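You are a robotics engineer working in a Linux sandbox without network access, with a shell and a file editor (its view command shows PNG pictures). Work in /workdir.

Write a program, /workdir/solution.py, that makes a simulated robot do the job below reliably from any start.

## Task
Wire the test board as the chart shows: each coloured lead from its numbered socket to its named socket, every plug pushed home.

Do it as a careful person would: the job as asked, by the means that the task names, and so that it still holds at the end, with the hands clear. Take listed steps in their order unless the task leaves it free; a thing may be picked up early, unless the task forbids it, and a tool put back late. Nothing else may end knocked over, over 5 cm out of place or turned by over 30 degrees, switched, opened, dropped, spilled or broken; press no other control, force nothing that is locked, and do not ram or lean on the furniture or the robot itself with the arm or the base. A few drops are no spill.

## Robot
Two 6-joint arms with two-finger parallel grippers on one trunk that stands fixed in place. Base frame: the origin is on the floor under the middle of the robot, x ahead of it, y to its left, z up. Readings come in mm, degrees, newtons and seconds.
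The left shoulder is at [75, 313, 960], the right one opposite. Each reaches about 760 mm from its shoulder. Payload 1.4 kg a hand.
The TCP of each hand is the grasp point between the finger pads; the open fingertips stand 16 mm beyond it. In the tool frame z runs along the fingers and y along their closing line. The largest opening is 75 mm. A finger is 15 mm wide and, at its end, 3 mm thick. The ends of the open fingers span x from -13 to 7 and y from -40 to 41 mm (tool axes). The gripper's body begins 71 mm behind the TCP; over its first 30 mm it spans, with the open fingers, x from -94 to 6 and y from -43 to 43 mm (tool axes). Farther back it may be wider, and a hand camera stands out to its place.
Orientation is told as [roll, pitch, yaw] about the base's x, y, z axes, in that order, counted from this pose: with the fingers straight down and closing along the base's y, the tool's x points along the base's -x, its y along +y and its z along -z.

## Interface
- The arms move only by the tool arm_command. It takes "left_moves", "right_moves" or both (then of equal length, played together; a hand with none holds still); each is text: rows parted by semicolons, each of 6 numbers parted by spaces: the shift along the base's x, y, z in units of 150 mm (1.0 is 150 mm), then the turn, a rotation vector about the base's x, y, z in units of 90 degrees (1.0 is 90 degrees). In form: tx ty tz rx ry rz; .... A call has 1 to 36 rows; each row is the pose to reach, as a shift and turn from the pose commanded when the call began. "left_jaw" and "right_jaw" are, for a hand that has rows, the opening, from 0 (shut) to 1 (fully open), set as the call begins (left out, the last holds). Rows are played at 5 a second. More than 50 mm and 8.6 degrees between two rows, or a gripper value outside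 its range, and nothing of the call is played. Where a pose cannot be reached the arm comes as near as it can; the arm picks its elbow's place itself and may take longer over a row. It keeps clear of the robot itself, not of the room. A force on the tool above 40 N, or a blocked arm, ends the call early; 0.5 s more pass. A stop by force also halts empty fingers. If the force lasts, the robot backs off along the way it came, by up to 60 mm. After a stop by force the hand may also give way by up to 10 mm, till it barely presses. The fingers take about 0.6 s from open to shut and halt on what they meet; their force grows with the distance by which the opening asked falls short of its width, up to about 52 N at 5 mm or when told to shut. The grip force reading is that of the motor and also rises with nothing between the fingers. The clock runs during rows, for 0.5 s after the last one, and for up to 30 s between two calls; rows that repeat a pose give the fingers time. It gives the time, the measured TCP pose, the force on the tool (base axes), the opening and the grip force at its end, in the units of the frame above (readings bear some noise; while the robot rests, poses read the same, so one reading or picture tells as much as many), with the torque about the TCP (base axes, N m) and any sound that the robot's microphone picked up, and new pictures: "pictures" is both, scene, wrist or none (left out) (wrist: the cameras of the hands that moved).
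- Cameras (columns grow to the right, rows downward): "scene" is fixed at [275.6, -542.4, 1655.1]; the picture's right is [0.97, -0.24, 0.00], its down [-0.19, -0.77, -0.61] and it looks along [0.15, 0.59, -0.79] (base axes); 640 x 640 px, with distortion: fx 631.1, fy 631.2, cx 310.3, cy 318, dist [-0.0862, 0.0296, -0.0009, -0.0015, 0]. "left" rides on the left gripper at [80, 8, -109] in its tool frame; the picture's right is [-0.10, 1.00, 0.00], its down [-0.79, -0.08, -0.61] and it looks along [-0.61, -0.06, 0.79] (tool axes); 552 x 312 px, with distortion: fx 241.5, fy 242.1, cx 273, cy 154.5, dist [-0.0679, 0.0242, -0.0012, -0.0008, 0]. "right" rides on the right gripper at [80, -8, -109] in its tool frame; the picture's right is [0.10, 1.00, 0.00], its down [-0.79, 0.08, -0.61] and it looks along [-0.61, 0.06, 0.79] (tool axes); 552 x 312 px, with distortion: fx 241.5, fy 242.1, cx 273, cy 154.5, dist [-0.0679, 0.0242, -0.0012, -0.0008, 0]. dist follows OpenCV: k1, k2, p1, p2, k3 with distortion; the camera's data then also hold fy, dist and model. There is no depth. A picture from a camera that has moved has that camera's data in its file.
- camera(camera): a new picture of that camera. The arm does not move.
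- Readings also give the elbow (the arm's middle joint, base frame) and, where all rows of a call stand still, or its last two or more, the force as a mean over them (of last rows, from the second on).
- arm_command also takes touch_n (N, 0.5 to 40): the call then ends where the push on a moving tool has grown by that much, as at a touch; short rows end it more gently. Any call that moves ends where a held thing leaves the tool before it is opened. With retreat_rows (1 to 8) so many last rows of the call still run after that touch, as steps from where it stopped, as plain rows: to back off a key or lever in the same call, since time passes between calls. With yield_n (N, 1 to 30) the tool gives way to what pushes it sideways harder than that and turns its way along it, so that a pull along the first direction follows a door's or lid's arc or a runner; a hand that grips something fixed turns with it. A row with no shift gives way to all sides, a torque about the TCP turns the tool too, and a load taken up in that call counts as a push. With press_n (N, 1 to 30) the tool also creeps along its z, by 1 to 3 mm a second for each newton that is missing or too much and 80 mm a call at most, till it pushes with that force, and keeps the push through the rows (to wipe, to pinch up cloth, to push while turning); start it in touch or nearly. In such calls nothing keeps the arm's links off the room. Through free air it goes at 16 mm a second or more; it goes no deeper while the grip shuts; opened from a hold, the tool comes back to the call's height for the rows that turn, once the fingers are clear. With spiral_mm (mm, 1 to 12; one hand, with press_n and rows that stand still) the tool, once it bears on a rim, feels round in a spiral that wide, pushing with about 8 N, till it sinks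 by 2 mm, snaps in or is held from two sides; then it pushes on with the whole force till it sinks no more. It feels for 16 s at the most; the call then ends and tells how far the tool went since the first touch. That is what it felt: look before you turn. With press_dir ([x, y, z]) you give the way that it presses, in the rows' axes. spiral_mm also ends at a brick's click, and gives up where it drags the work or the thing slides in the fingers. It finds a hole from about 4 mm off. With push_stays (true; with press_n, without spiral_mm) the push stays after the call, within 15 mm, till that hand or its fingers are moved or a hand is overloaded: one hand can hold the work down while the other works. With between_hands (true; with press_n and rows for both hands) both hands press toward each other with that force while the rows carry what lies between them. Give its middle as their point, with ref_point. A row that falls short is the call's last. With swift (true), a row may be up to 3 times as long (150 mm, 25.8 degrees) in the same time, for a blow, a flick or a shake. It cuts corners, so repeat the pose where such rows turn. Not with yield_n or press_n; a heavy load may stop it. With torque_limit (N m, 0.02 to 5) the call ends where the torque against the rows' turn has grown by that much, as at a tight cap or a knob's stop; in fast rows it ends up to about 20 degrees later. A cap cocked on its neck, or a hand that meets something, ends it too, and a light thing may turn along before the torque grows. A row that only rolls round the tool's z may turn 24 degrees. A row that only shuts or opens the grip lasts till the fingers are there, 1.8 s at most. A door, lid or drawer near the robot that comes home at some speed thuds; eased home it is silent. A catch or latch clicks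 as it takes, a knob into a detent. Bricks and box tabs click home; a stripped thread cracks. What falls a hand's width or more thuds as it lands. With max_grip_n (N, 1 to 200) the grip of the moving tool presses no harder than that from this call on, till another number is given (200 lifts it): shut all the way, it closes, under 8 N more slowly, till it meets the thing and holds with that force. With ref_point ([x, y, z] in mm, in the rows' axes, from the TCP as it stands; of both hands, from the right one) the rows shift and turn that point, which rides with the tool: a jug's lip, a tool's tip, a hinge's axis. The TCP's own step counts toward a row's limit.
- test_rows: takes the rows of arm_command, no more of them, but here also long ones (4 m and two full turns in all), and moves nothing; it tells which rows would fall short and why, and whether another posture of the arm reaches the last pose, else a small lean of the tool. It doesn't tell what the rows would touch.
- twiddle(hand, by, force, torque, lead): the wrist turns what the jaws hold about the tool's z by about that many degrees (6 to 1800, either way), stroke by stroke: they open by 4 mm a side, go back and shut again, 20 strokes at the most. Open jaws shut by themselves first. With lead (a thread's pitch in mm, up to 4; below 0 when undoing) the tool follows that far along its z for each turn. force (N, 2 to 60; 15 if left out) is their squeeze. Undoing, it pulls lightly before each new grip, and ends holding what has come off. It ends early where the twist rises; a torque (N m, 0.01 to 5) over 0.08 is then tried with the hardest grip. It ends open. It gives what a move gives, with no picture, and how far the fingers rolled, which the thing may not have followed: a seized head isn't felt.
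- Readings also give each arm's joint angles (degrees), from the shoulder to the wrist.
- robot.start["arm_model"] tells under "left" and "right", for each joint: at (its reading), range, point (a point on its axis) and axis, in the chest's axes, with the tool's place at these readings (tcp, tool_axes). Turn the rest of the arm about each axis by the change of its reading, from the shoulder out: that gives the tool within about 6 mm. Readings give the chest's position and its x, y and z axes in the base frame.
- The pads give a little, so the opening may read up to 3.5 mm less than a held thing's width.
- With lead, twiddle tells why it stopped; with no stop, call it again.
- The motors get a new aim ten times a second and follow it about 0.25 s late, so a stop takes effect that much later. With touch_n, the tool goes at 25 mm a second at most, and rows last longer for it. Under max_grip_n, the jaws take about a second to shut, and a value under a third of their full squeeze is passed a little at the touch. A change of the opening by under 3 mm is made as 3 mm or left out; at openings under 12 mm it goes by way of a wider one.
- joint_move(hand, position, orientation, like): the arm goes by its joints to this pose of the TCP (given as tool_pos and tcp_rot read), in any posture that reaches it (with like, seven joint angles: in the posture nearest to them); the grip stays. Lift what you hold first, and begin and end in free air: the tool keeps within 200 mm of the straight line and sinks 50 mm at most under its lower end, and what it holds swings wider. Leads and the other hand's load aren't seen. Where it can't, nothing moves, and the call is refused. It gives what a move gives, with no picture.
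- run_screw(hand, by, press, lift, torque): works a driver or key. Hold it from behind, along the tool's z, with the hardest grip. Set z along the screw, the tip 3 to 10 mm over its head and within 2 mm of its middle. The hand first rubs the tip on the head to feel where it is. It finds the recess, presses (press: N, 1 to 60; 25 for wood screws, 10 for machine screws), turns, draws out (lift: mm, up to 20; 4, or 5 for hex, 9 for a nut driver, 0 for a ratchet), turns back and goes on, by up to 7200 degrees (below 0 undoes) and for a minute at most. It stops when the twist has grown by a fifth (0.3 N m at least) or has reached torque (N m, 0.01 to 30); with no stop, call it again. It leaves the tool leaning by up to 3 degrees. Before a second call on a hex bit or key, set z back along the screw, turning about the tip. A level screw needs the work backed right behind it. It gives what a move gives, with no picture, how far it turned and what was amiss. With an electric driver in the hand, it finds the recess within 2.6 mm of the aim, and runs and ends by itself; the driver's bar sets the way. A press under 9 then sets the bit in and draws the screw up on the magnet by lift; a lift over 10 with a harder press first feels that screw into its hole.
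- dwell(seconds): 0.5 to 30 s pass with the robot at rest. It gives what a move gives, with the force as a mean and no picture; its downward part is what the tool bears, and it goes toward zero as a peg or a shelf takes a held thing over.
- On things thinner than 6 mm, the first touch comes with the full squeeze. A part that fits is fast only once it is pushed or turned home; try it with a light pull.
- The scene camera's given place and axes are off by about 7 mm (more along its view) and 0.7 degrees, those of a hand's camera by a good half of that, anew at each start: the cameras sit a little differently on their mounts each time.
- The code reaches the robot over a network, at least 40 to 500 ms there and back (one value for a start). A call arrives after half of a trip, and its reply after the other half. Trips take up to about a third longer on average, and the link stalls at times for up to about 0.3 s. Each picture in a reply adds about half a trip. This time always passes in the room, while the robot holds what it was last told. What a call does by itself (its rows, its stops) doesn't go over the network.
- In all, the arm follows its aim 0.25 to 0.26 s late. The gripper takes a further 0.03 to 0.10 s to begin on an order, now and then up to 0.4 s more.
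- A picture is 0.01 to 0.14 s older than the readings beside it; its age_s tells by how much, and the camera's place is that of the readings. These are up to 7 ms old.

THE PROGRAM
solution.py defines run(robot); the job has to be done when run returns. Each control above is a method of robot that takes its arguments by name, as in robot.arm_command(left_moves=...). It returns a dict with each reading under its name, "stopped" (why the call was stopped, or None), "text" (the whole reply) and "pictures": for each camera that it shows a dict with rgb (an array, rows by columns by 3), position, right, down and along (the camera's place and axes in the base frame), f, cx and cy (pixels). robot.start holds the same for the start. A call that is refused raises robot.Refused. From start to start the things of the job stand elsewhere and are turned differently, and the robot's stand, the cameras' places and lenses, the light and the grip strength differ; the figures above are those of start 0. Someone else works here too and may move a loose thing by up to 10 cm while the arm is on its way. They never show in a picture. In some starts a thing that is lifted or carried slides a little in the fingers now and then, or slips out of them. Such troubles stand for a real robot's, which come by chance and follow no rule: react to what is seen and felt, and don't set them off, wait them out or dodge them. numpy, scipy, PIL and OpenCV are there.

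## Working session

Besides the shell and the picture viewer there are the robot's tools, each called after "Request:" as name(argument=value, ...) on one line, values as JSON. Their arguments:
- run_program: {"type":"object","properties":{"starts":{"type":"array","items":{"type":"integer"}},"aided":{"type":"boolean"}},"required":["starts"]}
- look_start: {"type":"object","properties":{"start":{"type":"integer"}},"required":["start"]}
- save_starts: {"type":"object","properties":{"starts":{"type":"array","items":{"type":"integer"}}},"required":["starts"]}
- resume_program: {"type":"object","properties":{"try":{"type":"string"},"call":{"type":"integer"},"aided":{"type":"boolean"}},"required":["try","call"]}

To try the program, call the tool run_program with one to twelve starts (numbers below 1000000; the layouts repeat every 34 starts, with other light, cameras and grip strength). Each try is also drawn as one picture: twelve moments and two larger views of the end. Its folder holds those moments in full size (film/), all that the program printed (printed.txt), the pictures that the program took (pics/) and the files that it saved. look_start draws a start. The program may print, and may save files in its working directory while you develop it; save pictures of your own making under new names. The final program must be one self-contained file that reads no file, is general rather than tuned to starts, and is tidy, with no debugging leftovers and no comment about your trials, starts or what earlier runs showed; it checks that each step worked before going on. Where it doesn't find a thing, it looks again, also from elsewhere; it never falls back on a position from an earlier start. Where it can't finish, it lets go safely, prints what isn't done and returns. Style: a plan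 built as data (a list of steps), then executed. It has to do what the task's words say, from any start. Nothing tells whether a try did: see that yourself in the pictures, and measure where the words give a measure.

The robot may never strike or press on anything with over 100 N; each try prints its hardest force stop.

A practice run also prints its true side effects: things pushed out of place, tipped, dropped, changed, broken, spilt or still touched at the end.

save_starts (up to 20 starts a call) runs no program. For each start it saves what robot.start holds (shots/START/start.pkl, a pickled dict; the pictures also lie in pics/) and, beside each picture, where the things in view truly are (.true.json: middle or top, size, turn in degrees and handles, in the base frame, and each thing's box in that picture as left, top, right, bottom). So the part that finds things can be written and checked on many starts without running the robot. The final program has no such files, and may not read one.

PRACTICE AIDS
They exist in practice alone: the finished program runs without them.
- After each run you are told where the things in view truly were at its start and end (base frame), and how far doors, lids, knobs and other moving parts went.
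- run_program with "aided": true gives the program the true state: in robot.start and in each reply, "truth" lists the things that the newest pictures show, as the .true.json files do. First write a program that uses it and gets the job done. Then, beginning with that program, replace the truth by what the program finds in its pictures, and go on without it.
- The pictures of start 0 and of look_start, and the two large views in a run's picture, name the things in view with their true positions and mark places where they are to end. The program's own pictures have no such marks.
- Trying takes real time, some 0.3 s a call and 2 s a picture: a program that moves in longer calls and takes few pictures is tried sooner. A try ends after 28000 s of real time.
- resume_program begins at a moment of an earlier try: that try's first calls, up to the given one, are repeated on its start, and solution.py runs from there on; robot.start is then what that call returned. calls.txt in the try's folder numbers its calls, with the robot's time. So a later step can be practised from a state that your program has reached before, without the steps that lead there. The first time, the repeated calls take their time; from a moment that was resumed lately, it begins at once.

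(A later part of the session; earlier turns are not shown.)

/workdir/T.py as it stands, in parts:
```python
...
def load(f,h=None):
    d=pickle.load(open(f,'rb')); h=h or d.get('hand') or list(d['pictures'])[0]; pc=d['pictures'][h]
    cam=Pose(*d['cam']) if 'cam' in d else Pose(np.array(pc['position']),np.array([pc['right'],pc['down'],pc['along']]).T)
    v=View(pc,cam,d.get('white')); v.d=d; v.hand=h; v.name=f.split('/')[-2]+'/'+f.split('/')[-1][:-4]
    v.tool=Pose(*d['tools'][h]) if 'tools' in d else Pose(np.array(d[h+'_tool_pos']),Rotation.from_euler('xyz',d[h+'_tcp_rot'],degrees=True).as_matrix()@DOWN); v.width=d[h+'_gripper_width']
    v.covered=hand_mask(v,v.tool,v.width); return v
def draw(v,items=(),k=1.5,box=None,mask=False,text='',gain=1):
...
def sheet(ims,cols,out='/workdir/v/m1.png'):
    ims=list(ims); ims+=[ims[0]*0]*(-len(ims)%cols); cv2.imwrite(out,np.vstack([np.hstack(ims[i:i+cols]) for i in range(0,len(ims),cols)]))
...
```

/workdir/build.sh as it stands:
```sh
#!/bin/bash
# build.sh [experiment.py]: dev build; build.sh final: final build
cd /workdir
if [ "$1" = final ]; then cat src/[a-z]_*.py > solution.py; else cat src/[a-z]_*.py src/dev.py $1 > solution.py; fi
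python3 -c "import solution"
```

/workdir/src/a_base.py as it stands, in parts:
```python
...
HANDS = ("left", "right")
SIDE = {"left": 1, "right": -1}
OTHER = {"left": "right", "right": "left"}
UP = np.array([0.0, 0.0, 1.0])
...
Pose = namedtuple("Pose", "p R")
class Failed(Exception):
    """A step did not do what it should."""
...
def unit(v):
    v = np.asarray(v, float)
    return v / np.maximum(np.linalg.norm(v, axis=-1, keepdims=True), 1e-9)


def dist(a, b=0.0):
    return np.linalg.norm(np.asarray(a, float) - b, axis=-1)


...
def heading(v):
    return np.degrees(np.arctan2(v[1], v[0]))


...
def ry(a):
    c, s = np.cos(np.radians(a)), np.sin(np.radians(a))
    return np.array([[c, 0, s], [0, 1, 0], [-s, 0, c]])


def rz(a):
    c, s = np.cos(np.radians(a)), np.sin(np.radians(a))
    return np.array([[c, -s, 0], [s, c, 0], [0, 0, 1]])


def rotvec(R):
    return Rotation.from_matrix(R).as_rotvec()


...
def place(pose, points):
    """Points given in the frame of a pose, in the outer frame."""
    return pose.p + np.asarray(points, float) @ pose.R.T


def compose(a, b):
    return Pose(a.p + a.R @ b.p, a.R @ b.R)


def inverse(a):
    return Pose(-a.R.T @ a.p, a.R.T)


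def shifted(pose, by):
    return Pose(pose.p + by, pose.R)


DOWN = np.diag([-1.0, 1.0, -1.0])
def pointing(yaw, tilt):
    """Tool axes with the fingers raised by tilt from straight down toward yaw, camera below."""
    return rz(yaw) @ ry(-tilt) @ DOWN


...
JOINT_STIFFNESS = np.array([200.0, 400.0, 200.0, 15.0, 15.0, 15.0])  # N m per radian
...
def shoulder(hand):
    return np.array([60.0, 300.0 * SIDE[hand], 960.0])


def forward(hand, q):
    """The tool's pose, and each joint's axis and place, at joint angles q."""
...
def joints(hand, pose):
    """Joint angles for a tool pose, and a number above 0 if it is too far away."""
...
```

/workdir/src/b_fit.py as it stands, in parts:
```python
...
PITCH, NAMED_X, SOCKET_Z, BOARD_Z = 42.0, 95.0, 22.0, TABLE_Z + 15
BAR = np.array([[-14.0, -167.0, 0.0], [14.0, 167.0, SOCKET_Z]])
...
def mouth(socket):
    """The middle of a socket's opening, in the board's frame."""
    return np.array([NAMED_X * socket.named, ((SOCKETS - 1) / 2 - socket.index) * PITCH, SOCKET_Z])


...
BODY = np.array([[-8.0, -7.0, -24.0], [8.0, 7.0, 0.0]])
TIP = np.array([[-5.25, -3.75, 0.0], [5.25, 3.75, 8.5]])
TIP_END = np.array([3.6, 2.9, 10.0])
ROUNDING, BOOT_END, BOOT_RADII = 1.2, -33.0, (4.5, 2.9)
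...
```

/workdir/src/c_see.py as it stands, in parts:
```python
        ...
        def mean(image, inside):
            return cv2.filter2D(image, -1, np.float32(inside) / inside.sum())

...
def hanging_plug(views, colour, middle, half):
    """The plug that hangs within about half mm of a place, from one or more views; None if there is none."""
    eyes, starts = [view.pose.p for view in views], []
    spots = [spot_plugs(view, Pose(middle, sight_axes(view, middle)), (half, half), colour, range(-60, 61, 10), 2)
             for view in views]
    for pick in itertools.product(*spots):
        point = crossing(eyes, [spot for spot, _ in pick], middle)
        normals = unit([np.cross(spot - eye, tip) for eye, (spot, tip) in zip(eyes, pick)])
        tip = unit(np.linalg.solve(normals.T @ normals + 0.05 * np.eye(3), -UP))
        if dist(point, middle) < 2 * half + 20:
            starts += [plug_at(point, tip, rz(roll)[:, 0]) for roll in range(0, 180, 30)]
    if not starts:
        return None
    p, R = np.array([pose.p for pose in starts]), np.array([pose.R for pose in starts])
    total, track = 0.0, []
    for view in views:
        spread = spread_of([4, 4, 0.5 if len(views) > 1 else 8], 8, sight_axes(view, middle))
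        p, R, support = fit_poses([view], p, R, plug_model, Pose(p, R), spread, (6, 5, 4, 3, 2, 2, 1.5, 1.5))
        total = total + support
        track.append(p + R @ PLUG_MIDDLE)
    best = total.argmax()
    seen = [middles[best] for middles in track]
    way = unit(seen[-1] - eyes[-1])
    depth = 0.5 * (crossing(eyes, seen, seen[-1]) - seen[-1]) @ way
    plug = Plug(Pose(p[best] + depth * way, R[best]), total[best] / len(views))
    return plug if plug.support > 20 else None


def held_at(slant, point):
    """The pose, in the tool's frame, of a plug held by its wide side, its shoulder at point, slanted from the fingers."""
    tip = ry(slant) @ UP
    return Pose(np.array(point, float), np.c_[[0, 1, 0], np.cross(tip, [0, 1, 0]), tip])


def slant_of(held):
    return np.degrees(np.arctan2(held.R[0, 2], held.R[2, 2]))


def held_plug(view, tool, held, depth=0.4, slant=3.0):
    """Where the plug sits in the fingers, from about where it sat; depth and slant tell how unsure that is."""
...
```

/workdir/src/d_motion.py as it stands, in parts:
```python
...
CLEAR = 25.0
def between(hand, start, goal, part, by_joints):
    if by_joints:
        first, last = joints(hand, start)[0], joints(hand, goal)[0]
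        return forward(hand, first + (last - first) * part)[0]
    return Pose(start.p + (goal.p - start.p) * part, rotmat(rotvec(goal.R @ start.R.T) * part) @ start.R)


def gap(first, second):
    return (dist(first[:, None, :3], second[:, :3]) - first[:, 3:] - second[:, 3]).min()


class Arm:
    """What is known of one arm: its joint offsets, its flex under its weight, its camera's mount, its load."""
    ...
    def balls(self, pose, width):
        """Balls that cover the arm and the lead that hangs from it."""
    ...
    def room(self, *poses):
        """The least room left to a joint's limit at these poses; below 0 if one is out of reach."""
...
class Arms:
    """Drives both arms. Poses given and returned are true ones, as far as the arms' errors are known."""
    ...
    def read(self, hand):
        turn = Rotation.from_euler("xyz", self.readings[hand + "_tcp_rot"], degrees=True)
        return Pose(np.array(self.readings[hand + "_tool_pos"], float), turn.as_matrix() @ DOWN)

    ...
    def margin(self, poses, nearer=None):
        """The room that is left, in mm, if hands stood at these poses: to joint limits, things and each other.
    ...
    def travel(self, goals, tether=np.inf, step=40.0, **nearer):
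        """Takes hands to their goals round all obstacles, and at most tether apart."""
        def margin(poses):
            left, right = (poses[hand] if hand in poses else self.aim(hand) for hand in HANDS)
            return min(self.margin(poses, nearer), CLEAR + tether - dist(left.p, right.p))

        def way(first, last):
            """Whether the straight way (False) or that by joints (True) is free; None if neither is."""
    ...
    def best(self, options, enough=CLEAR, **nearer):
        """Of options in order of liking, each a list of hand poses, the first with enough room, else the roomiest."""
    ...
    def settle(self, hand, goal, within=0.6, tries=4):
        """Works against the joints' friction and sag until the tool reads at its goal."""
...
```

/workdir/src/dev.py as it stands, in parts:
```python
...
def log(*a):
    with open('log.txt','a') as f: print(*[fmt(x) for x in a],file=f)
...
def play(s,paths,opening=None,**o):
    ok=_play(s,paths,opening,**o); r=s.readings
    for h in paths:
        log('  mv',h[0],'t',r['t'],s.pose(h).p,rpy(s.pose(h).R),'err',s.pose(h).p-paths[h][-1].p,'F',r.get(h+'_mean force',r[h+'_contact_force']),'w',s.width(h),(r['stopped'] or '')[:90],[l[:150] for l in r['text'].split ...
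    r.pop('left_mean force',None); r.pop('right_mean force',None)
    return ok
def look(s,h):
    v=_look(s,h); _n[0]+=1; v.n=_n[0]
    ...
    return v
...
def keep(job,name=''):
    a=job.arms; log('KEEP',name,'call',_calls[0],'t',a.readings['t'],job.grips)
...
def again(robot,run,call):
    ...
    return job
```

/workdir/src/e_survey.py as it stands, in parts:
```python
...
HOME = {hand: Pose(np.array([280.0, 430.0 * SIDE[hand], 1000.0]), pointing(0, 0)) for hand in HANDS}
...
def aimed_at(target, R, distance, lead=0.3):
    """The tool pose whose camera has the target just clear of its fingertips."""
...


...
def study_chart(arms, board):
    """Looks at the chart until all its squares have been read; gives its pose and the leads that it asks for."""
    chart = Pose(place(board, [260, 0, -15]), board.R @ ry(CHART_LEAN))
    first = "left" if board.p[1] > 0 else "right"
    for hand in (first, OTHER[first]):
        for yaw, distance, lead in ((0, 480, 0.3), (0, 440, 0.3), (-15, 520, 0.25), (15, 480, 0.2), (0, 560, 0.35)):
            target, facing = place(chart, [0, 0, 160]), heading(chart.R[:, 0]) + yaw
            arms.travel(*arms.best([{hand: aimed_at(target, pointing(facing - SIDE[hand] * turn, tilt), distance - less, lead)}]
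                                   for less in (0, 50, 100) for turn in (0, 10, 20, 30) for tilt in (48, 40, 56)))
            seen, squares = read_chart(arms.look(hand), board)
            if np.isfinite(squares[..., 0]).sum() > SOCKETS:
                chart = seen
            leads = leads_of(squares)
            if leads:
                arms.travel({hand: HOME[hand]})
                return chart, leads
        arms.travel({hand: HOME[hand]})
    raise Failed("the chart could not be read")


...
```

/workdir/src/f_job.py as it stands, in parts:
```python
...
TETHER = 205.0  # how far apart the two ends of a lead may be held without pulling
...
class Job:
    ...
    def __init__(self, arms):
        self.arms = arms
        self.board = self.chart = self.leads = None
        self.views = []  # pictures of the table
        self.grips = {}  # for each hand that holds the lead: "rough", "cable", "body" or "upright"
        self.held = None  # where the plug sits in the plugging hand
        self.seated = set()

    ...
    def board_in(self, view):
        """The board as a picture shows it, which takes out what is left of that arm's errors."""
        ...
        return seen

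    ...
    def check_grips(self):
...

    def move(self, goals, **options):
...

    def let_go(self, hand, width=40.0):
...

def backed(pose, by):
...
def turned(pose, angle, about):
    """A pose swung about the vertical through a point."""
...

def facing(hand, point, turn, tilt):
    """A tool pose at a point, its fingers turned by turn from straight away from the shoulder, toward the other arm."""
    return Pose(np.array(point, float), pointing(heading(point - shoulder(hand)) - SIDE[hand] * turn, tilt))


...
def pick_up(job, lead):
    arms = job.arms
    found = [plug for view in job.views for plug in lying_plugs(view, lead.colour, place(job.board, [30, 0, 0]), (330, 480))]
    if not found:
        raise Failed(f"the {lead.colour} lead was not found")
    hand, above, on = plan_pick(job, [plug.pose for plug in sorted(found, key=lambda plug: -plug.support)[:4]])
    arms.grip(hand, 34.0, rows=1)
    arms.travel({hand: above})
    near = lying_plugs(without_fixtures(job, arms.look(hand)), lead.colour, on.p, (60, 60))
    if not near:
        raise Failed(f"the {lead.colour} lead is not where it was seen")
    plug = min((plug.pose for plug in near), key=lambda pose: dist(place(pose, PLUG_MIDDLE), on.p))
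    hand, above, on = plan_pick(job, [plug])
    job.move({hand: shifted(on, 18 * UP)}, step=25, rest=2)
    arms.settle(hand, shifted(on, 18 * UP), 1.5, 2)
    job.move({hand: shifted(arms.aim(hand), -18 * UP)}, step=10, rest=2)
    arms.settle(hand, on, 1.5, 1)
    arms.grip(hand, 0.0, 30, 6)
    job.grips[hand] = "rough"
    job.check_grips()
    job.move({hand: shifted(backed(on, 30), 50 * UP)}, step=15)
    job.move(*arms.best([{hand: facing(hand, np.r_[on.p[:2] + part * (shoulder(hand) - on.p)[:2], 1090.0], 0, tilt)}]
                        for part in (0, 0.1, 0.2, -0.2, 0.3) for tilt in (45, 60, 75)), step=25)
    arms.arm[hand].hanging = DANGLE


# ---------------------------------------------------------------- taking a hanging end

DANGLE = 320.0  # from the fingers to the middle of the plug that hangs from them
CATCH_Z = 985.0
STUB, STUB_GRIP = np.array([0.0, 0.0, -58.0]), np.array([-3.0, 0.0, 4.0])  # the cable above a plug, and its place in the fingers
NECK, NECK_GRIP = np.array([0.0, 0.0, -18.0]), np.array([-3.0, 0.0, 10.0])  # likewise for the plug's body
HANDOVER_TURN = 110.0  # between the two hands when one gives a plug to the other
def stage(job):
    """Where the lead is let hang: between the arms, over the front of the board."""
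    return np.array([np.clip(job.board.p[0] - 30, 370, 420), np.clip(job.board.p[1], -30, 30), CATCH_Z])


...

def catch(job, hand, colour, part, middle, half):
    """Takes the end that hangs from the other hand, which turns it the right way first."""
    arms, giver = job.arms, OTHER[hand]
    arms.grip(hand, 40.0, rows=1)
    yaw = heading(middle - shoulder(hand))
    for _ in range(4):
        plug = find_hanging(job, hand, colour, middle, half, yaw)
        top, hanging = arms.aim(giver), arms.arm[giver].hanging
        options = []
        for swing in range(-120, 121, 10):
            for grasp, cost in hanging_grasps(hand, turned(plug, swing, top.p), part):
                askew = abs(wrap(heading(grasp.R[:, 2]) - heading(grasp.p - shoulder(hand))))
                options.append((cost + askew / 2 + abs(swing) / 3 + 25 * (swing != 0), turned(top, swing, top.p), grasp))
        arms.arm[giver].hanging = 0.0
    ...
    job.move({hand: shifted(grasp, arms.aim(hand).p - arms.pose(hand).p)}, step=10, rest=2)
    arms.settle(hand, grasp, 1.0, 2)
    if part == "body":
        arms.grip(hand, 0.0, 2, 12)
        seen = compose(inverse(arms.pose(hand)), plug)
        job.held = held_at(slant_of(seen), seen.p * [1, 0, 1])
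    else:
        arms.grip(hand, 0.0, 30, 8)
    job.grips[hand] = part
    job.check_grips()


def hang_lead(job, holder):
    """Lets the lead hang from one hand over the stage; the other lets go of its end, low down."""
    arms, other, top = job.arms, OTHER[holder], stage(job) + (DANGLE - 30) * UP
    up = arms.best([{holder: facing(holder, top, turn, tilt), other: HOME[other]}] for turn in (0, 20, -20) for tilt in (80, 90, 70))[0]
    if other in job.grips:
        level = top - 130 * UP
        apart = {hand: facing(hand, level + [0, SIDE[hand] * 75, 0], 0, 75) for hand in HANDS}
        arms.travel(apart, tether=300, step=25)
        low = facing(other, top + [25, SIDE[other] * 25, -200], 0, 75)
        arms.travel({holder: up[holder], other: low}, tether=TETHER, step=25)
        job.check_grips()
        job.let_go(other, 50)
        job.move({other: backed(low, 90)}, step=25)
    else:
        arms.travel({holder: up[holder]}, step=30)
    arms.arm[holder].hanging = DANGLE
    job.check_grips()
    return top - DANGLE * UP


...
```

View /workdir/runs/022_start0/film.png

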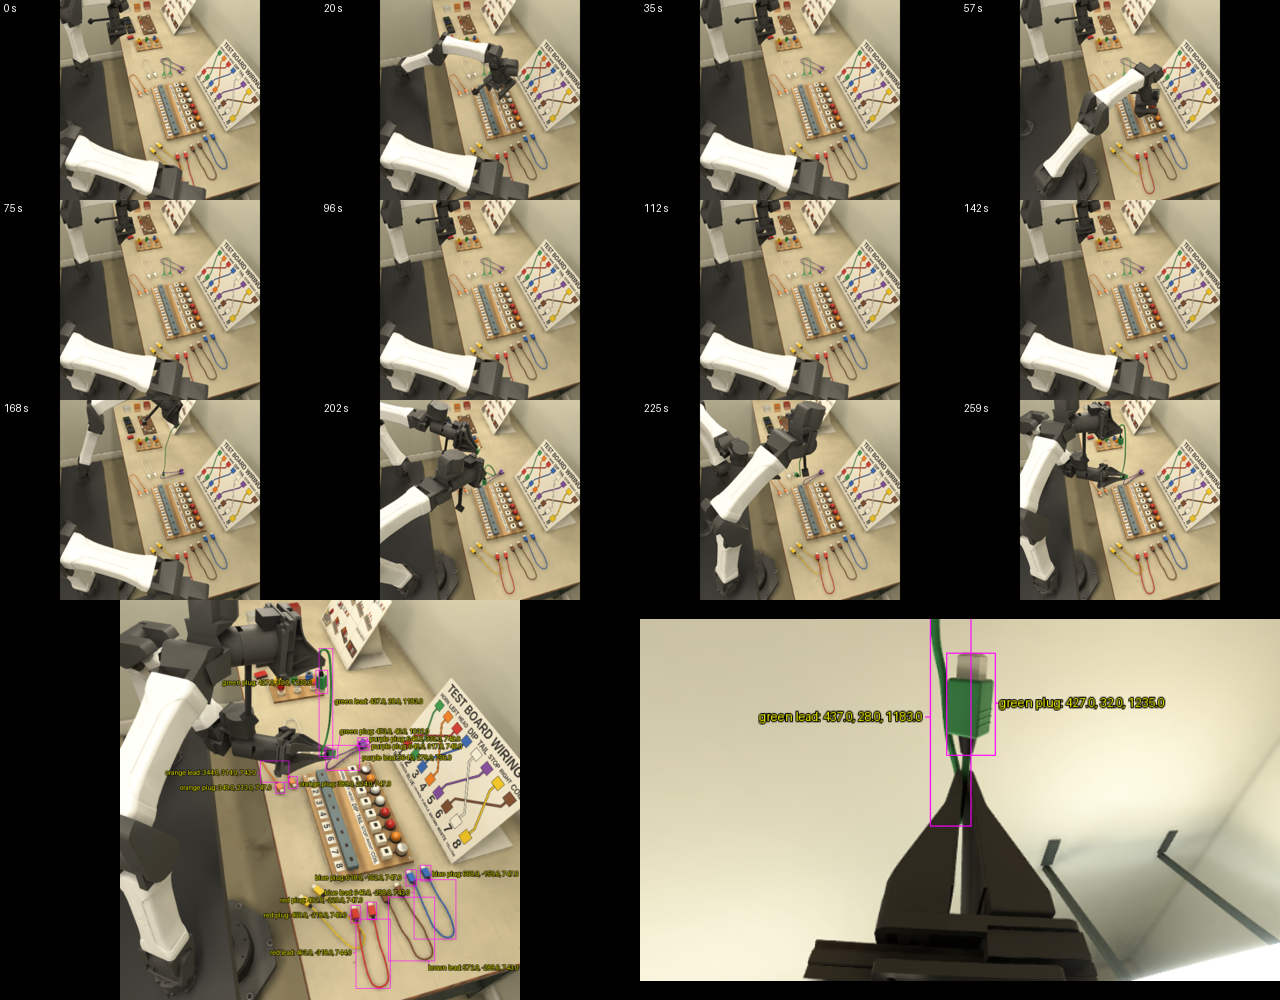

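```bash
cd /workdir; rm -f .gitignore; mkdir -p bak; cp -r src bak/src_022; sed -n '/KEEP scanned/,$p' runs/022_start30/log.txt | grep -E 'hanging|KEEP|look . [0-9]+ \[' | cut -c1-150; cat > m.py <<'E'
# m.py run cols scale n n n ... : montage of looks
exec(open('/workdir/T.py').read())
r=sys.argv[1]; sheet([draw(load(f'runs/{r}/v{int(n):03d}.pkl'),k=float(sys.argv[3])) for n in sys.argv[4:]],int(sys.argv[2]))
E
python3 m.py 022_start0 4 .7 13 14 17 24 25 26 27 28 29 31 33 34
```

```text
KEEP scanned call 44 t 92.1 {}
KEEP picked call 53 t 126.9 {'left': 'rough'}
  look r 21 [('green plug', [374.0, 14.0, 1267.0], -133.0, 144), ('green plug', [358.0, 39.0, 921.0], 40.0, 4)]
hanging_plug 0.1s 1 exp [370.0, 30.0, 955.0] 85.88 [359.8, 36.2, 917.7] wide 46.8 lean 13.29
  look r 22 [('green plug', [374.0, 14.0, 1267.0], -133.0, 144), ('green plug', [358.0, 39.0, 921.0], 40.0, 4)]
hanging_plug 0.3s 2 exp [359.8, 36.2, 917.7] 92.04 [360.1, 41.8, 919.3] wide 40.77 lean 4.26
  look r 23 [('green plug', [374.0, 14.0, 1267.0], -133.0, 144), ('green plug', [358.0, 39.0, 921.0], 40.0, 4)]
  look l 24 [('green plug', [373.0, 36.0, 1051.0], 10.0, 56), ('green plug', [371.0, 29.0, 1227.0], 52.0, 8)]
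hanging_plug 0.1s 1 exp [370.0, 30.0, 980.0] 60.13 [343.5, 39.7, 1071.6] wide -18.11 lean 7.62
  look l 25 [('green plug', [373.0, 37.0, 1052.0], 10.0, 56), ('green plug', [371.0, 29.0, 1227.0], 52.0, 8)]
hanging_plug 0.2s 2 exp [343.5, 39.7, 1071.6] 98.95 [379.0, 40.9, 1054.4] wide 10.37 lean 54.04
  look l 26 [('green plug', [373.0, 37.0, 1052.0], 10.0, 56), ('green plug', [371.0, 29.0, 1227.0], 52.0, 8)]
KEEP shared call 83 t 181.2 {'right': 'cable', 'left': 'body'}
```

View /workdir/v/m1.png

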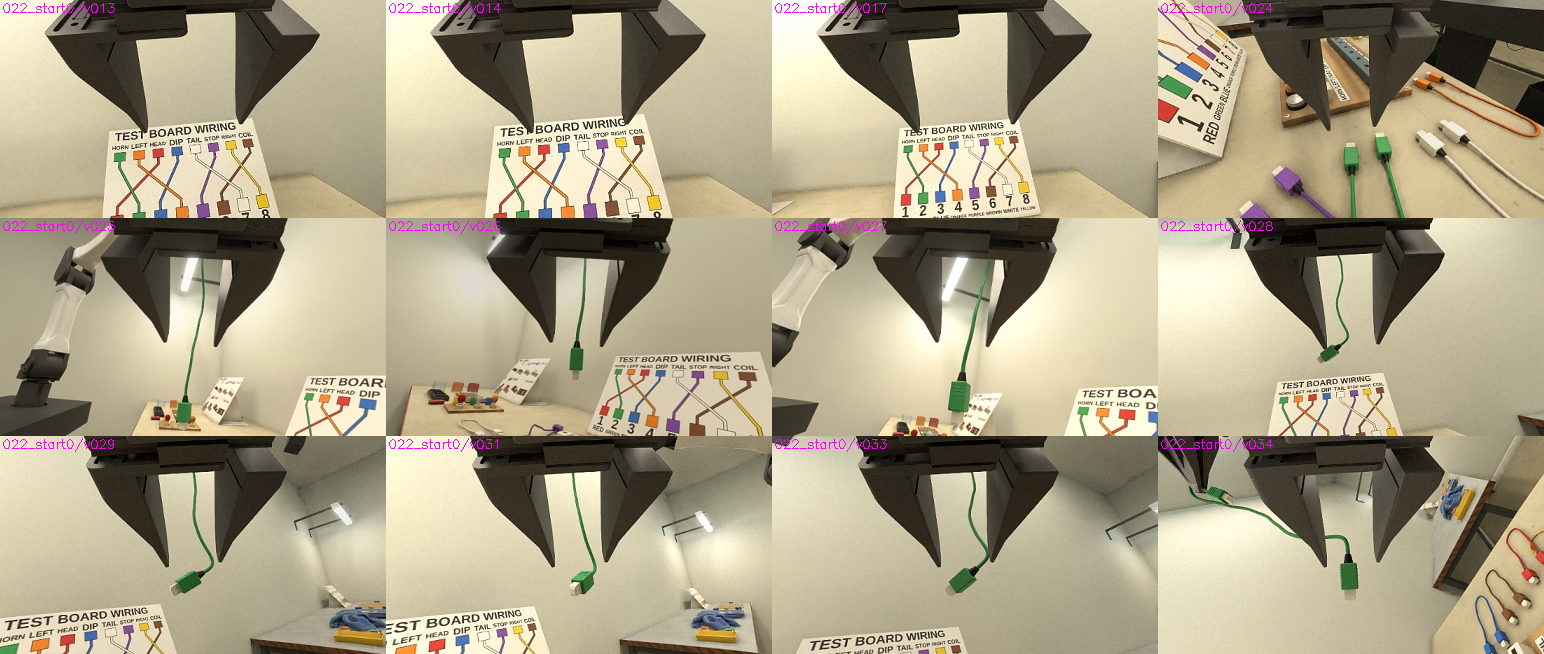

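```bash
cd /workdir; python3 - <<'E'
s=open('src/e_survey.py').read()
s=s.replace("((0, 480, 0.3), (0, 440, 0.3), (-15, 520, 0.25), (15, 480, 0.2), (0, 560, 0.35))","((0, 520, 0.38), (0, 560, 0.34), (-15, 520, 0.38), (15, 520, 0.42), (0, 460, 0.36))")
open('src/e_survey.py','w').write(s)
s=open('src/f_job.py').read()
s=s.replace('''        self.held = None''','''        self.tails = {}  # for each such hand: the way that the cable leaves it, in the tool's frame
        self.held = None''')
s=s.replace('''    job.grips[hand] = "rough"
''','''    job.grips[hand], job.tails[hand] = "rough", -plug.R[:, 2] @ on.R
''')
s=s.replace('''    job.grips[hand] = part
''','''    job.grips[hand], job.tails[hand] = part, -plug.R[:, 2] @ grasp.R
''')
s=s.replace('''def facing(hand, point, turn, tilt):''','''def facing(hand, point, turn, tilt, roll=0.0):''').replace("pointing(heading(point - shoulder(hand)) - SIDE[hand] * turn, tilt))","pointing(heading(point - shoulder(hand)) - SIDE[hand] * turn, tilt) @ rz(roll))")
s=s.replace("DANGLE = 320.0  # from the fingers to the middle of the plug that hangs from them\nCATCH_Z = 985.0",
'''DANGLE = {"rough": 345.0, "body": 300.0, "cable": 240.0}  # from the fingers down to the plug at the lead's other end
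STAGE_Z = 1290.0''')
s=s.replace('''    arms.arm[hand].hanging = DANGLE

''','''    arms.arm[hand].hanging = DANGLE["rough"]

''')
s=s.replace('''"""Where the lead is let hang: between the arms, over the front of the board."""''','''"""Where the lead is hung from: between the arms, high over the front of the board."""''').replace("-30, 30), CATCH_Z])","-30, 30), STAGE_Z])")
a=s.index('def hang_lead(')
s=s[:a]+'''def easy_on_cable(job, hand, points, toward, rolls):
    """Poses of a hand at any of these points, first those in which its cable leaves straight for toward."""
    options = []
    for (point, cost), turn, tilt, roll in itertools.product(points, (0, 20, -20, -40, -60), (80, 95, 65, 45), rolls):
        pose = facing(hand, point, turn, tilt, roll)
        bend = np.degrees(np.arccos(np.clip(pose.R @ job.tails[hand] @ unit(toward - point), -1, 1)))
        options.append((cost + bend + abs(turn) / 5 + abs(roll) / 8, pose))
    return [pose for _, pose in sorted(options, key=lambda option: option[0])]


def hang_lead(job, holder):
    """Lets the lead hang from one hand; the other lets go of its end without kinking the cable. Gives where that hangs."""
    arms, other, top, grip = job.arms, OTHER[holder], stage(job), job.grips[holder]
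    ups = easy_on_cable(job, holder, [(top, 0)], top - 300 * UP, (0,) if grip == "cable" else (0, 45, -45, 80, -80))
    up = arms.best([{holder: turned(pose, swing, top), other: HOME[other]} for swing in (0, 30, -30)] for pose in ups)[0][holder]
    if other in job.grips:
        points = [(top + [x, SIDE[other] * y, -drop], (150 - drop) / 6) for x in (0, 60) for y, drop in ((110, 150), (150, 110), (180, 60))]
        low = arms.best([{other: pose, holder: up}]
                        for pose in easy_on_cable(job, other, points, top + 30 * UP, (0, 50, -50, 80, -80, 105, -105)))[0][other]
        level = {hand: Pose(top + [0, SIDE[hand] * 90, -130], between(hand, arms.aim(hand), goal, 0.5, True).R)
                 for hand, goal in ((holder, up), (other, low))}
        if arms.margin(level) > CLEAR:
            arms.travel(level, tether=300, step=30)
        arms.travel({holder: up, other: low}, tether=240, step=30)
        job.check_grips()
        job.let_go(other, 50)
        job.move({other: backed(low, 40)}, step=25)
    else:
        arms.travel({holder: up}, step=30)
    arms.arm[holder].hanging = DANGLE[grip]
    job.check_grips()
    return top - DANGLE[grip] * UP


def share_ends(job, lead, hand):
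    """Gets one plug's body into the plugging hand and the cable by the other plug into the other hand."""
    wanted = {hand: "body", OTHER[hand]: "cable"}
    while job.grips != wanted:
        holder = max(job.grips, key=lambda side: job.grips[side] == wanted[side])
        catch(job, OTHER[holder], lead.colour, wanted[OTHER[holder]], hang_lead(job, holder), 70)


def hand_over(job, lead, hand):
    """The plugging hand takes the second plug from the other one."""
    arms, giver = job.arms, OTHER[hand]
    anchor = mouth(lead.named) - BOOT_END * UP
    points = [np.array([x, anchor[1] + SIDE[giver] * y, z]) for z in (200, 175) for x in (-30, 0, -60, 40) for y in (40, 0, 80, 120, 160)]
    options = []
    for point, turn in itertools.product([point for point in points if dist(point, anchor) < TETHER + 5], (15, 0, 30, -15)):
        pose = facing(giver, place(job.board, point), turn, 78)
        grasp = Pose(pose.p - 40 * UP, pointing(heading(pose.R[:, 2]) + SIDE[giver] * HANDOVER_TURN, 70))
        options.append([{giver: pose, hand: backed(grasp, by)} for by in (100, 0)])
    poses = arms.best(options, hands=20)[0]
    arms.travel({hand: backed(poses[hand], 40)}, board=40)
    arms.travel({giver: poses[giver]}, step=25)
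    arms.arm[giver].hanging = 70.0
    catch(job, hand, lead.colour, "body", poses[giver].p - 46 * UP, 30, heading(poses[hand].R[:, 2]))
    job.let_go(giver)
    job.move({giver: backed(arms.aim(giver), 70)}, step=20)
    arms.travel({giver: HOME[giver]})


# ---------------------------------------------------------------- plugging in

UPRIGHT = np.array([[0.0, 1.0, 0.0], [1.0, 0.0, 0.0], [0.0, 0.0, -1.0]])  # a seated plug's axes in the board's frame
SLANT = 35.0  # between the fingers and the plug as it goes in
TIP_LENGTH = TIP_END[2]


def pressing(hand, pose, force):
    """The aim that makes the soft joints put this force on the fingertips without giving way."""
    q = joints(hand, pose)[0]
    tool, axes, places = forward(hand, q)
    torque = (axes * np.cross(place(tool, [-6, 0, 12]) - places, force)).sum(1) / 1000
    return forward(hand, q + np.degrees(torque / JOINT_STIFFNESS))[0]


def tool_for(board, tip, held):
    """The tool pose that has the held plug upright, the end of its tip at this point of the board."""
    return compose(compose(board, Pose(tip + TIP_LENGTH * UP, UPRIGHT)), inverse(held))


def carry(job, hand, poses):
    """Takes the plugging hand to the first of its poses; the other, if it holds the lead, stays within reach of them all."""
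    arms, helper, goals = job.arms, OTHER[hand], {hand: poses[0]}
    if helper in job.grips:
        middle = np.mean([pose.p for pose in poses], 0)
        points = [np.r_[middle[:2] + [x, SIDE[helper] * y], BOARD_Z + z]
                  for z in (195, 175, 150) for y in (100, 120, 145) for x in (-30, 0, -60, 25)]
        goals[helper] = arms.best(([{helper: facing(helper, point, turn, tilt), hand: pose} for pose in poses]
                                   for point in points if max(dist(point, pose.p) for pose in poses) < TETHER
                                   for tilt in (78, 65) for turn in (20, 40, 0)), board=100)[0][helper]
    arms.travel(goals, tether=TETHER + 30 if helper in job.grips else np.inf, step=25, board=30)
    job.check_grips()


def watch(job, hand, **doubts):
    """Looks at the held plug and at the board; gives the board, and the eye's place in the board's frame."""
    view = job.arms.look(hand)
    board = job.board_in(view)
    plug = held_plug(view, job.arms.pose(hand), job.held, **doubts)
    if plug.support < 15:
        raise Failed("the plug is not where it was in the fingers")
    job.held = plug.pose
    return board, (view.pose.p - board.p) @ board.R


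def on_board(job, hand, board):
    return compose(inverse(board), compose(job.arms.pose(hand), job.held))


def slid(plug, eye, point, axis, level):
    """The plug's pose moved along the line of sight until a point of it has this level along an axis."""
    at = place(plug, point)
    return shifted(plug, (at - eye) * (level - at[axis]) / (at - eye)[axis])


def set_upright(job, lead, hand):
    """Turns the lightly held plug in the fingers, against the back of the socket bar, until it can go in."""
    arms, lane, R = job.arms, mouth(lead.numbered)[1], pointing(0, SLANT)

    def tool(board, lean, x=0.0, z=0.0):
        """The tool pose at which a plug that leans so much touches the bar."""
        pivot = place(job.held, [0, 0, (NECK_GRIP - job.held.p) @ job.held.R[:, 2]])
        lever, c, s = dist(pivot, job.held.p), np.cos(np.radians(lean)), np.sin(np.radians(lean))
        out = max(TIP[1, 1] * c + (lever + TIP[1, 2]) * s, BODY[1, 1] * c + lever * s)
        return compose(board, Pose(np.array([BAR[1, 0] + out + x, lane, 6.5 + (lever + TIP_LENGTH) * c + z]) - R @ pivot, R))

    lean = slant_of(job.held) - SLANT
    carry(job, hand, [tool(job.board, lean, 9, 55), tool(job.board, lean, 9), tool(job.board, 0)])
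    board, _ = watch(job, hand, slant=12.0, depth=1.0)
    lean = slant_of(job.held) - SLANT
    job.move({hand: tool(board, lean, 9)}, step=15, rest=2)
    arms.settle(hand, tool(board, lean, 9), 1.0, 2)
    bias = compose(inverse(arms.pose(hand)), arms.aim(hand))
    path = [tool(board, lean, x) for x in (4, 0, -3)] + [tool(board, angle, -6) for angle in np.linspace(lean, 0, 8)]
    arms.play({hand: [compose(pose, bias) for pose in path + path[-1:] * 3]})
    pivot = place(job.held, [0, 0, (NECK_GRIP - job.held.p) @ job.held.R[:, 2]])
    for _ in range(8):
        job.check_grips()
        short = (arms.pose(hand).p - tool(board, 0).p) @ board.R[:, 0]
        slant = min(SLANT + np.degrees(short / dist(pivot, job.held.p)), slant_of(job.held))
        job.held = held_at(slant, pivot + dist(pivot, job.held.p) * ry(slant) @ UP)
        board, eye = watch(job, hand, slant=10.0, depth=1.0)
        lean = slant_of(job.held) - SLANT
        if lean < 4:
            break
        job.move({hand: shifted(arms.aim(hand), -np.clip(0.45 * lean, 1.5, 6) * board.R[:, 0])}, step=8, rest=3)
    else:
        raise Failed("the plug would not turn in the fingers")
    touching = slid(on_board(job, hand, board), eye, [0, -BODY[1, 1], -2], 0, BAR[1, 0])
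    job.held = compose(inverse(arms.pose(hand)), compose(board, touching))
    arms.grip(hand, 0.0, 200, 6)
    job.grips[hand] = "upright"
    job.move({hand: tool(board, 0, 5)}, step=10)
    job.move({hand: tool(board, 0, 8, 45)}, step=15)


def plug_in(job, hand, socket):
    """Finds the socket's opening with the tip, pushes the plug home and lets go of it."""
    arms, hole = job.arms, mouth(socket)
    carry(job, hand, [tool_for(job.board, hole + z * UP, job.held) for z in (25, -TIP_LENGTH)])
    board, _ = watch(job, hand)
    for miss in (0.0, 1.8, -1.8, 3.6, -3.6, 5.4, -5.4):
        aside = np.array([miss, 0, 0])
        job.move({hand: tool_for(board, hole + aside + 7 * UP, job.held)}, step=10, rest=2)
        arms.settle(hand, tool_for(board, hole + aside + 5 * UP, job.held), 0.6, 2)
        board, _ = watch(job, hand)
        for height in (3.0, 1.5):
            goal = tool_for(board, hole + aside + height * UP, job.held)
            job.move({hand: shifted(arms.aim(hand), goal.p - arms.pose(hand).p)}, rest=2)
        aim = shifted(arms.aim(hand), (goal.p - arms.pose(hand).p) * [1, 1, 0] - 7 * UP)
        job.move({hand: aim}, step=8, rest=2)
        job.move({hand: pressing(hand, aim, -4 * UP)}, step=10, rest=3)
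        board, eye = watch(job, hand)
        depth = SOCKET_Z - place(slid(on_board(job, hand, board), eye, TIP_LENGTH * UP, 0, hole[0]), TIP_LENGTH * UP)[2]
        log('DEPTH', miss, depth, 'tool', (goal.p - arms.pose(hand).p), 'tip', place(on_board(job, hand, board), TIP_LENGTH * UP) - hole)
        if depth > 2.0:
            break
    else:
        raise Failed("the plug did not find its socket")
    aim = shifted(aim, -5 * UP)
    for force in (10, 15, 19, 23, 27, 31, 35):
        job.move({hand: pressing(hand, aim, -force * UP)}, step=15, rest=3)
        if "snap" in arms.readings["text"]:
            break
    else:
        raise Failed("the plug did not snap home")
    job.move({hand: pressing(hand, arms.pose(hand), -3 * UP)}, step=20, rest=2)
    job.let_go(hand, 28.0)
    job.seated.add(socket)
    job.move({hand: backed(arms.aim(hand), 60)}, step=15)
'''
s=s.replace('''def catch(job, hand, colour, part, middle, half):''','''def catch(job, hand, colour, part, middle, half, yaw=None):''').replace('''    yaw = heading(middle - shoulder(hand))
    for _''','''    yaw = heading(middle - shoulder(hand)) if yaw is None else yaw
    for _''')
open('src/f_job.py','w').write(s)
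s=open('src/c_see.py').read()
s=s.replace("range(-60, 61, 10), 2)","range(-90, 91, 10), 2)")
open('src/c_see.py','w').write(s)
E
cat > exp.py <<'E'
def wire(job,colour,h):
    lead=[l for l in job.leads if l.colour==colour][0]
    pick_up(job,lead); keep(job,'picked')
    share_ends(job,lead,h); keep(job,'shared')
    set_upright(job,lead,h); keep(job,'upright')
    plug_in(job,h,lead.named); keep(job,'in')
    hand_over(job,lead,h); keep(job,'handed')
    set_upright(job,lead,h); keep(job,'upright')
    plug_in(job,h,lead.numbered); keep(job,'in')
    job.arms.travel({h:aimed_at(place(job.board,[50,0,30]),pointing(0,35),300)},board=30); job.arms.look(h); job.arms.travel(HOME); keep(job,'done')
def run(robot):
    job=again(robot,'022_start0',52); job.tails={}
    wire(job,'green','left'); wire(job,'red','left')
E
./build.sh exp.py && echo ok; sed -n 50,54p runs/022_start0/calls.txt | cut -c1-120
```

```text
ok
50 124.2 s arm_command
51 124.6 s camera
52 128.3 s arm_command
53 141.7 s arm_command
54 146.2 s arm_command
```

Request:
resume_program(try="022_start0", call=52, aided=true)

```text
start 0: the program crashed; ended at 227 s after 35 calls; force stops 0; side effects: tb green lead is still touched; picture: runs/023_start0/film.png
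truly, at the start (base frame, mm): red lead middle [463.0, -318.0, 744.0]; red plug middle [450.0, -218.0, 749.0], turned -4.0 degrees; red plug middle [492.0, -220.0, 747.0], turned -6.0 degrees; green lead middle [576.0, 424.0, 745.0]; green plug middle [532.0, 328.0, 747.0], turned 164.0 degrees; green plug middle [572.0, 329.0, 747.0], turned 162.0 degrees; blue lead middle [646.0, -258.0, 743.0]; blue plug middle [618.0, -162.0, 747.0], turned 4.0 degrees; blue plug middle [660.0, -159.0, 747.0], turned 5.0 degrees; orange lead middle [344.0, 314.0, 743.0]; orange plug middle [349.0, 213.0, 747.0], turned -165.0 degrees; orange plug middle [389.0, 224.0, 747.0], turned -165.0 degrees; purple lead middle [598.0, 425.0, 744.0]; purple plug middle [642.0, 331.0, 747.0], turned -147.0 degrees; purple plug middle [671.0, 360.0, 747.0], turned -147.0 degrees; brown lead middle [572.0, -289.0, 743.0]
truly, at the end (base frame, mm): red lead middle [463.0, -318.0, 744.0]; red plug middle [450.0, -218.0, 749.0], turned -4.0 degrees; red plug middle [492.0, -220.0, 747.0], turned -6.0 degrees; green lead middle [434.0, 7.0, 1213.0]; green plug middle [436.0, 26.0, 1252.0], turned -123.0 degrees; green plug middle [448.0, 12.0, 1047.0], turned 54.0 degrees; blue lead middle [646.0, -258.0, 743.0]; blue plug middle [618.0, -162.0, 747.0], turned 4.0 degrees; blue plug middle [660.0, -159.0, 747.0], turned 5.0 degrees; purple lead middle [560.0, 287.0, 756.0]; purple plug middle [648.0, 318.0, 748.0], turned 8.0 degrees; purple plug middle [649.0, 336.0, 748.0], turned -145.0 degrees; brown lead middle [572.0, -289.0, 743.0]; brown plug middle [535.0, -195.0, 747.0], turned 10.0 degrees; brown plug middle [577.0, -188.0, 747.0], turned 10.0 degrees; white lead middle [443.0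, 442.0, 743.0]
Traceback (most recent call last):
  File "solution.py", line 1525, in run
    wire(job,'green','left'); wire(job,'red','left')
    ~~~~^^^^^^^^^^^^^^^^^^^^
  File "solution.py", line 1516, in wire
    share_ends(job,lead,h); keep(job,'shared')
    ~~~~~~~~~~^^^^^^^^^^^^
  File "solution.py", line 1288, in share_ends
    catch(job, OTHER[holder], lead.colour, wanted[OTHER[holder]], hang_lead(job, holder), 70)
    ~~~~~^^^^^^^^^^^^^^^^^^^^^^^^^^^^^^^^^^^^^^^^^^^^^^^^^^^^^^^^^^^^^^^^^^^^^^^^^^^^^^^^^^^^
  File "solution.py", line 1209, in catch
    plug = find_hanging(job, hand, colour, middle, half, yaw)
  File "solution.py", line 1193, in find_hanging
    first = view_hanging(job, hand, middle, yaw + turn, 60 + half)
  File "solution.py", line 1183, in view_hanging
    job.arms.travel(*job.arms.best([{hand: pose}] for pose in poses), step=30)
    ~~~~~~~~~~~~~~~^^^^^^^^^^^^^^^^^^^^^^^^^^^^^^^^^^^^^^^^^^^^^^^^^^^^^^^^^^^
  File "solution.py", line 881, in travel
    raise Failed("an arm was stopped on its way")
<run_path>.Failed: an arm was stopped on its way
```

```bash
cd /workdir; grep -v '\[\]$' runs/023_start0/log.txt | tail -n 26 | cut -c1-260
```

```text
  look r 25 [('green plug', [426.0, 16.0, 936.0], 52.0, 3), ('green plug', [426.0, 18.0, 1289.0], -128.0, 178)]
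hanging_plug 0.2s 1 exp [420.0, 30.0, 945.0] 107.08 [424.2, 20.2, 931.9] wide 2.33 lean 2.19
  mv r t 183.3 [379.9, -22.6, 950.9] [-0.2, -70.0, 43.1] err [1.5, -0.9, -0.4] F [0.18, 0.11, 2.24] w 40.0  
  look r 26 [('green plug', [426.0, 16.0, 936.0], 52.0, 3), ('green plug', [426.0, 18.0, 1289.0], -128.0, 178)]
hanging_plug 0.3s 2 exp [424.2, 20.2, 931.9] 94.93 [422.8, 14.4, 934.6] wide 49.1 lean 2.59
  mv r t 186.9 [401.1, -44.0, 994.2] [-8.0, -76.3, 76.5] err [2.0, -1.6, 1.4] F [-3.22, -0.98, -0.46] w 40.0  
  mv r t 188.8 [408.8, -13.8, 985.0] [-8.0, -76.0, 77.2] err [-1.6, -0.4, -0.2] F [-3.24, -1.81, -0.03] w 40.0  
  look r 27 [('green plug', [426.0, 16.0, 936.0], 52.0, 3), ('green plug', [426.0, 18.0, 1289.0], -128.0, 178)]
  mv r t 191.8 [423.8, 14.3, 979.2] [-6.5, -74.8, 81.2] err [-0.1, -0.6, 1.2] F [-3.19, -1.78, -0.26] w 40.0  
  mv r t 193.3 [422.8, 14.6, 978.2] [-6.2, -74.5, 81.1] err [0.3, -0.4, 1.3] F [-2.65, -1.53, -0.74] w 40.0  
  mv r t 197.4 [422.5, 15.0, 977.3] [-7.1, -74.4, 82.2] err [0.0, 0.1, 0.5] F [-0.36, -0.39, 0.21] w 2.9  
  mv r t 203.4 [418.9, 28.7, 1291.6] [-176.5, -85.0, -140.5] err [-1.1, -1.3, 1.6] F [-2.32, -2.9, -3.74] w 2.9  
  mv l t 203.4 [480.6, 210.3, 1230.0] [-79.9, 14.4, 80.5] err [0.6, 0.3, 0.0] F [-1.85, -0.51, -2.48] w 15.1  
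  mv l t 205.8 [480.5, 210.2, 1229.4] [-79.6, 14.5, 80.6] err [0.5, 0.2, -0.6] F [-2.06, -0.16, -2.47] w 50.2  
  mv l t 207.2 [441.6, 216.5, 1235.9] [-79.6, 14.6, 80.8] err [0.1, -1.8, -1.0] F [2.4, -1.6, 2.4] w 50.2  
  mv l t 208.6 [440.9, 216.8, 1235.4] [-79.6, 14.7, 80.5] err [-0.5, -1.5, -1.6] F [1.88, -0.92, 1.16] w 40.2  
  mv l t 213.7 [296.7, 32.3, 1092.9] [-1.6, -69.7, -0.5] err [-0.2, -1.7, 1.2] F [0.23, 3.48, -2.66] w 40.2  
  look l 28 [('green plug', [428.0, 40.0, 1254.0], -65.0, 13), ('green plug', [489.0, 42.0, 1056.0], 109.0, 12)]
hanging_plug 0.2s 1 exp [420.0, 30.0, 1050.0] 79.37 [413.3, 44.8, 1051.3] wide -8.2 lean 2.78
  mv l t 217.3 [363.4, 82.0, 1070.2] [-0.6, -69.8, -36.1] err [-0.2, -0.1, -0.5] F [-1.5, 1.69, -1.89] w 40.2  
  look l 29 [('green plug', [429.0, 40.0, 1254.0], -62.0, 13), ('green plug', [451.0, 46.0, 1051.0], 115.0, 3)]
hanging_plug 0.2s 2 exp [413.3, 44.8, 1051.3] 95.08 [457.8, 45.9, 1052.3] wide -67.65 lean 3.91
  mv r t 222.3 [420.3, 30.3, 1289.2] [-175.7, -85.1, 158.5] err [0.3, 0.3, -0.8] F [-1.94, -4.87, -3.16] w 2.9  
  mv l t 222.3 [373.5, 67.0, 1049.0] [-160.0, -86.4, 122.5] err [0.1, 0.8, 0.0] F [0.3, 0.09, 1.99] w 40.2  
  mv l t 224.9 [379.0, -2.1, 1036.2] [-8.6, -74.9, 10.1] err [0.4, 0.3, 1.0] F [-0.2, 4.4, -1.0] w 40.2  
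  mv l t 226.4 [369.3, -4.8, 1054.6] [-5.4, -78.2, 10.7] err [5.1, 1.5, -10.4] F [-0.1, 2.1, -1.1] w 40.2  ['left hand out of reach, approached as far as the arm can: row 2 (row 2: the arm would meet the other arm; short by 11.0 mm and 3.0 degrees)']
```

```bash
cd /workdir; cat > t2.py <<'E'
exec(open('T.py').read())
def P(p,r): return Pose(np.array(p,float),Rotation.from_euler('xyz',r,degrees=True).as_matrix()@DOWN)
R=P([420.3,30.3,1289.2],[-175.7,-85.1,158.5])
for L in (P([379.0,-2.1,1036.2],[-8.6,-74.9,10.1]),P([369.3,-4.8,1054.6],[-5.4,-78.2,10.7]),P([364,-6.3,1065],[-5.4,-80,10.7])):
    a=Arm('left').balls(L,40); b=Arm('right').balls(R,3); d=dist(a[:,None,:3],b[:,:3])-a[:,3:]-b[:,3]; i,j=np.unravel_index(d.argmin(),d.shape); print(d.min(),i,j,a[i],b[j])
print(forward('left',joints('left',L)[0])[2],forward('right',joints('right',R)[0])[2],joints('left',L)[0],joints('right',R)[0])
E
python3 t2.py
```

```text
23.65967919801369 15 18 [ 317.    21.4 1124.    30. ] [ 313.4   62.7 1187.3   22. ]
18.471231254409446 15 18 [ 301.3   12.5 1139.4   30. ] [ 313.4   62.7 1187.3   22. ]
16.488769651572397 15 18 [ 293.5   10.5 1147.8   30. ] [ 313.4   62.7 1187.3   22. ]
[[  60.   300.   960. ]
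 [  68.4  281.9  960. ]
 [  76.9  263.6 1223.2]
 [ 180.8   39.7 1171.3]
 [ 208.4  -19.8 1137.1]
 [ 208.4  -19.8 1137.1]] [[  60.  -300.   960. ]
 [  69.2 -282.3  960. ]
 [ 117.8 -189.2 1202.3]
 [ 227.6   21.4 1287.1]
 [ 258.5   80.6 1318.9]
 [ 258.5   80.6 1318.9]] [ 65.1   4.4 111.3   1.9 158.   26.8] [ 62.5  23.4  60.7 -19.5 168.6 -25.4]
```

View /workdir/runs/023_start0/film.png

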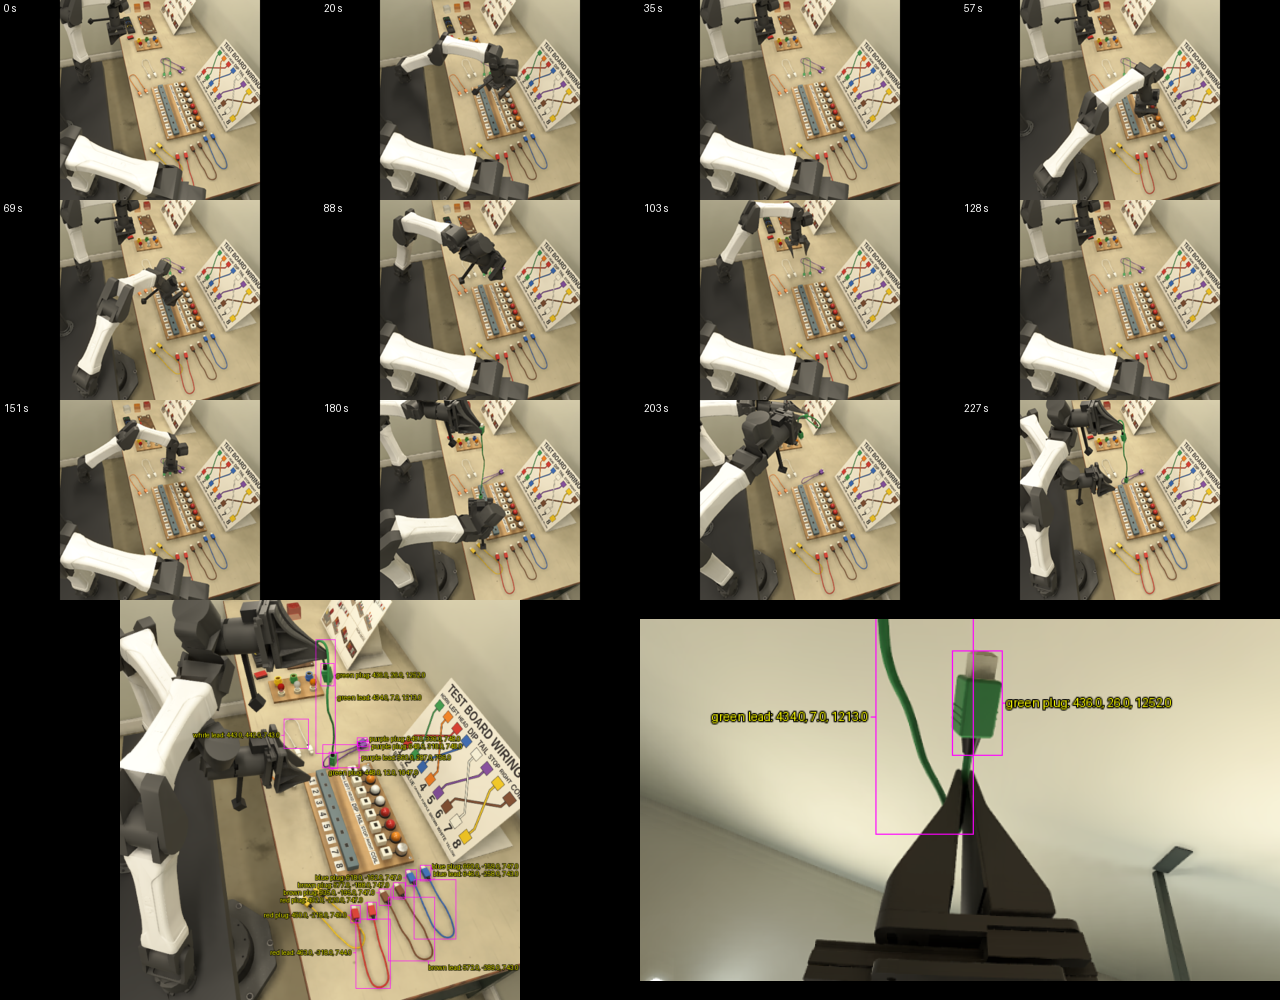

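```bash
cd /workdir; cp exp.py exp_wire.py; cat > exp.py <<'E'
def run(robot):
    a=Arms(robot); rng=np.random.default_rng(int(a.read('left').p[0])); out=[]
    S={h:facing(h,np.array([400,SIDE[h]*190,1100.]),0,70) for h in HANDS}; a.travel(S); a.grip('left',20); a.grip('right',20)
    while len(out)<260:
        c=np.array([420,0,1080.])
        G={h:facing(h,c+rng.normal(0,[30,35,90])+[0,SIDE[h]*20,0],rng.uniform(-50,50),rng.uniform(35,95),rng.choice([0,0,0,60,-60,100,-100])) for h in HANDS}
        if min(a.arm[h].room(G[h]) for h in HANDS)<5: continue
        def g(P): return gap(*[a.arm[h].balls(P[h],20) for h in HANDS])
        e=g(G)
        if not 2<e<40: continue
        path=[{h:between(h,S[h],G[h],f,False) for h in HANDS} for f in np.linspace(.1,1,10)]
        if any(g(P)<e-.01 or min(a.arm[h].room(P[h]) for h in HANDS)<4 for P in path): continue
        rq={h+'_moves':'; '.join(' '.join('%.5f'%v for v in np.r_[(P[h].p-S[h].p)/150,rotvec(P[h].R@S[h].R.T)/(np.pi/2)]) for P in path) for h in HANDS}
        t=robot.test_rows(**rq)['text']
        out.append(({h:tuple(G[h]) for h in HANDS},e,t))
    pickle.dump(out,open('tests.pkl','wb'))
E
./build.sh exp.py
```

```text
(no output)
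```

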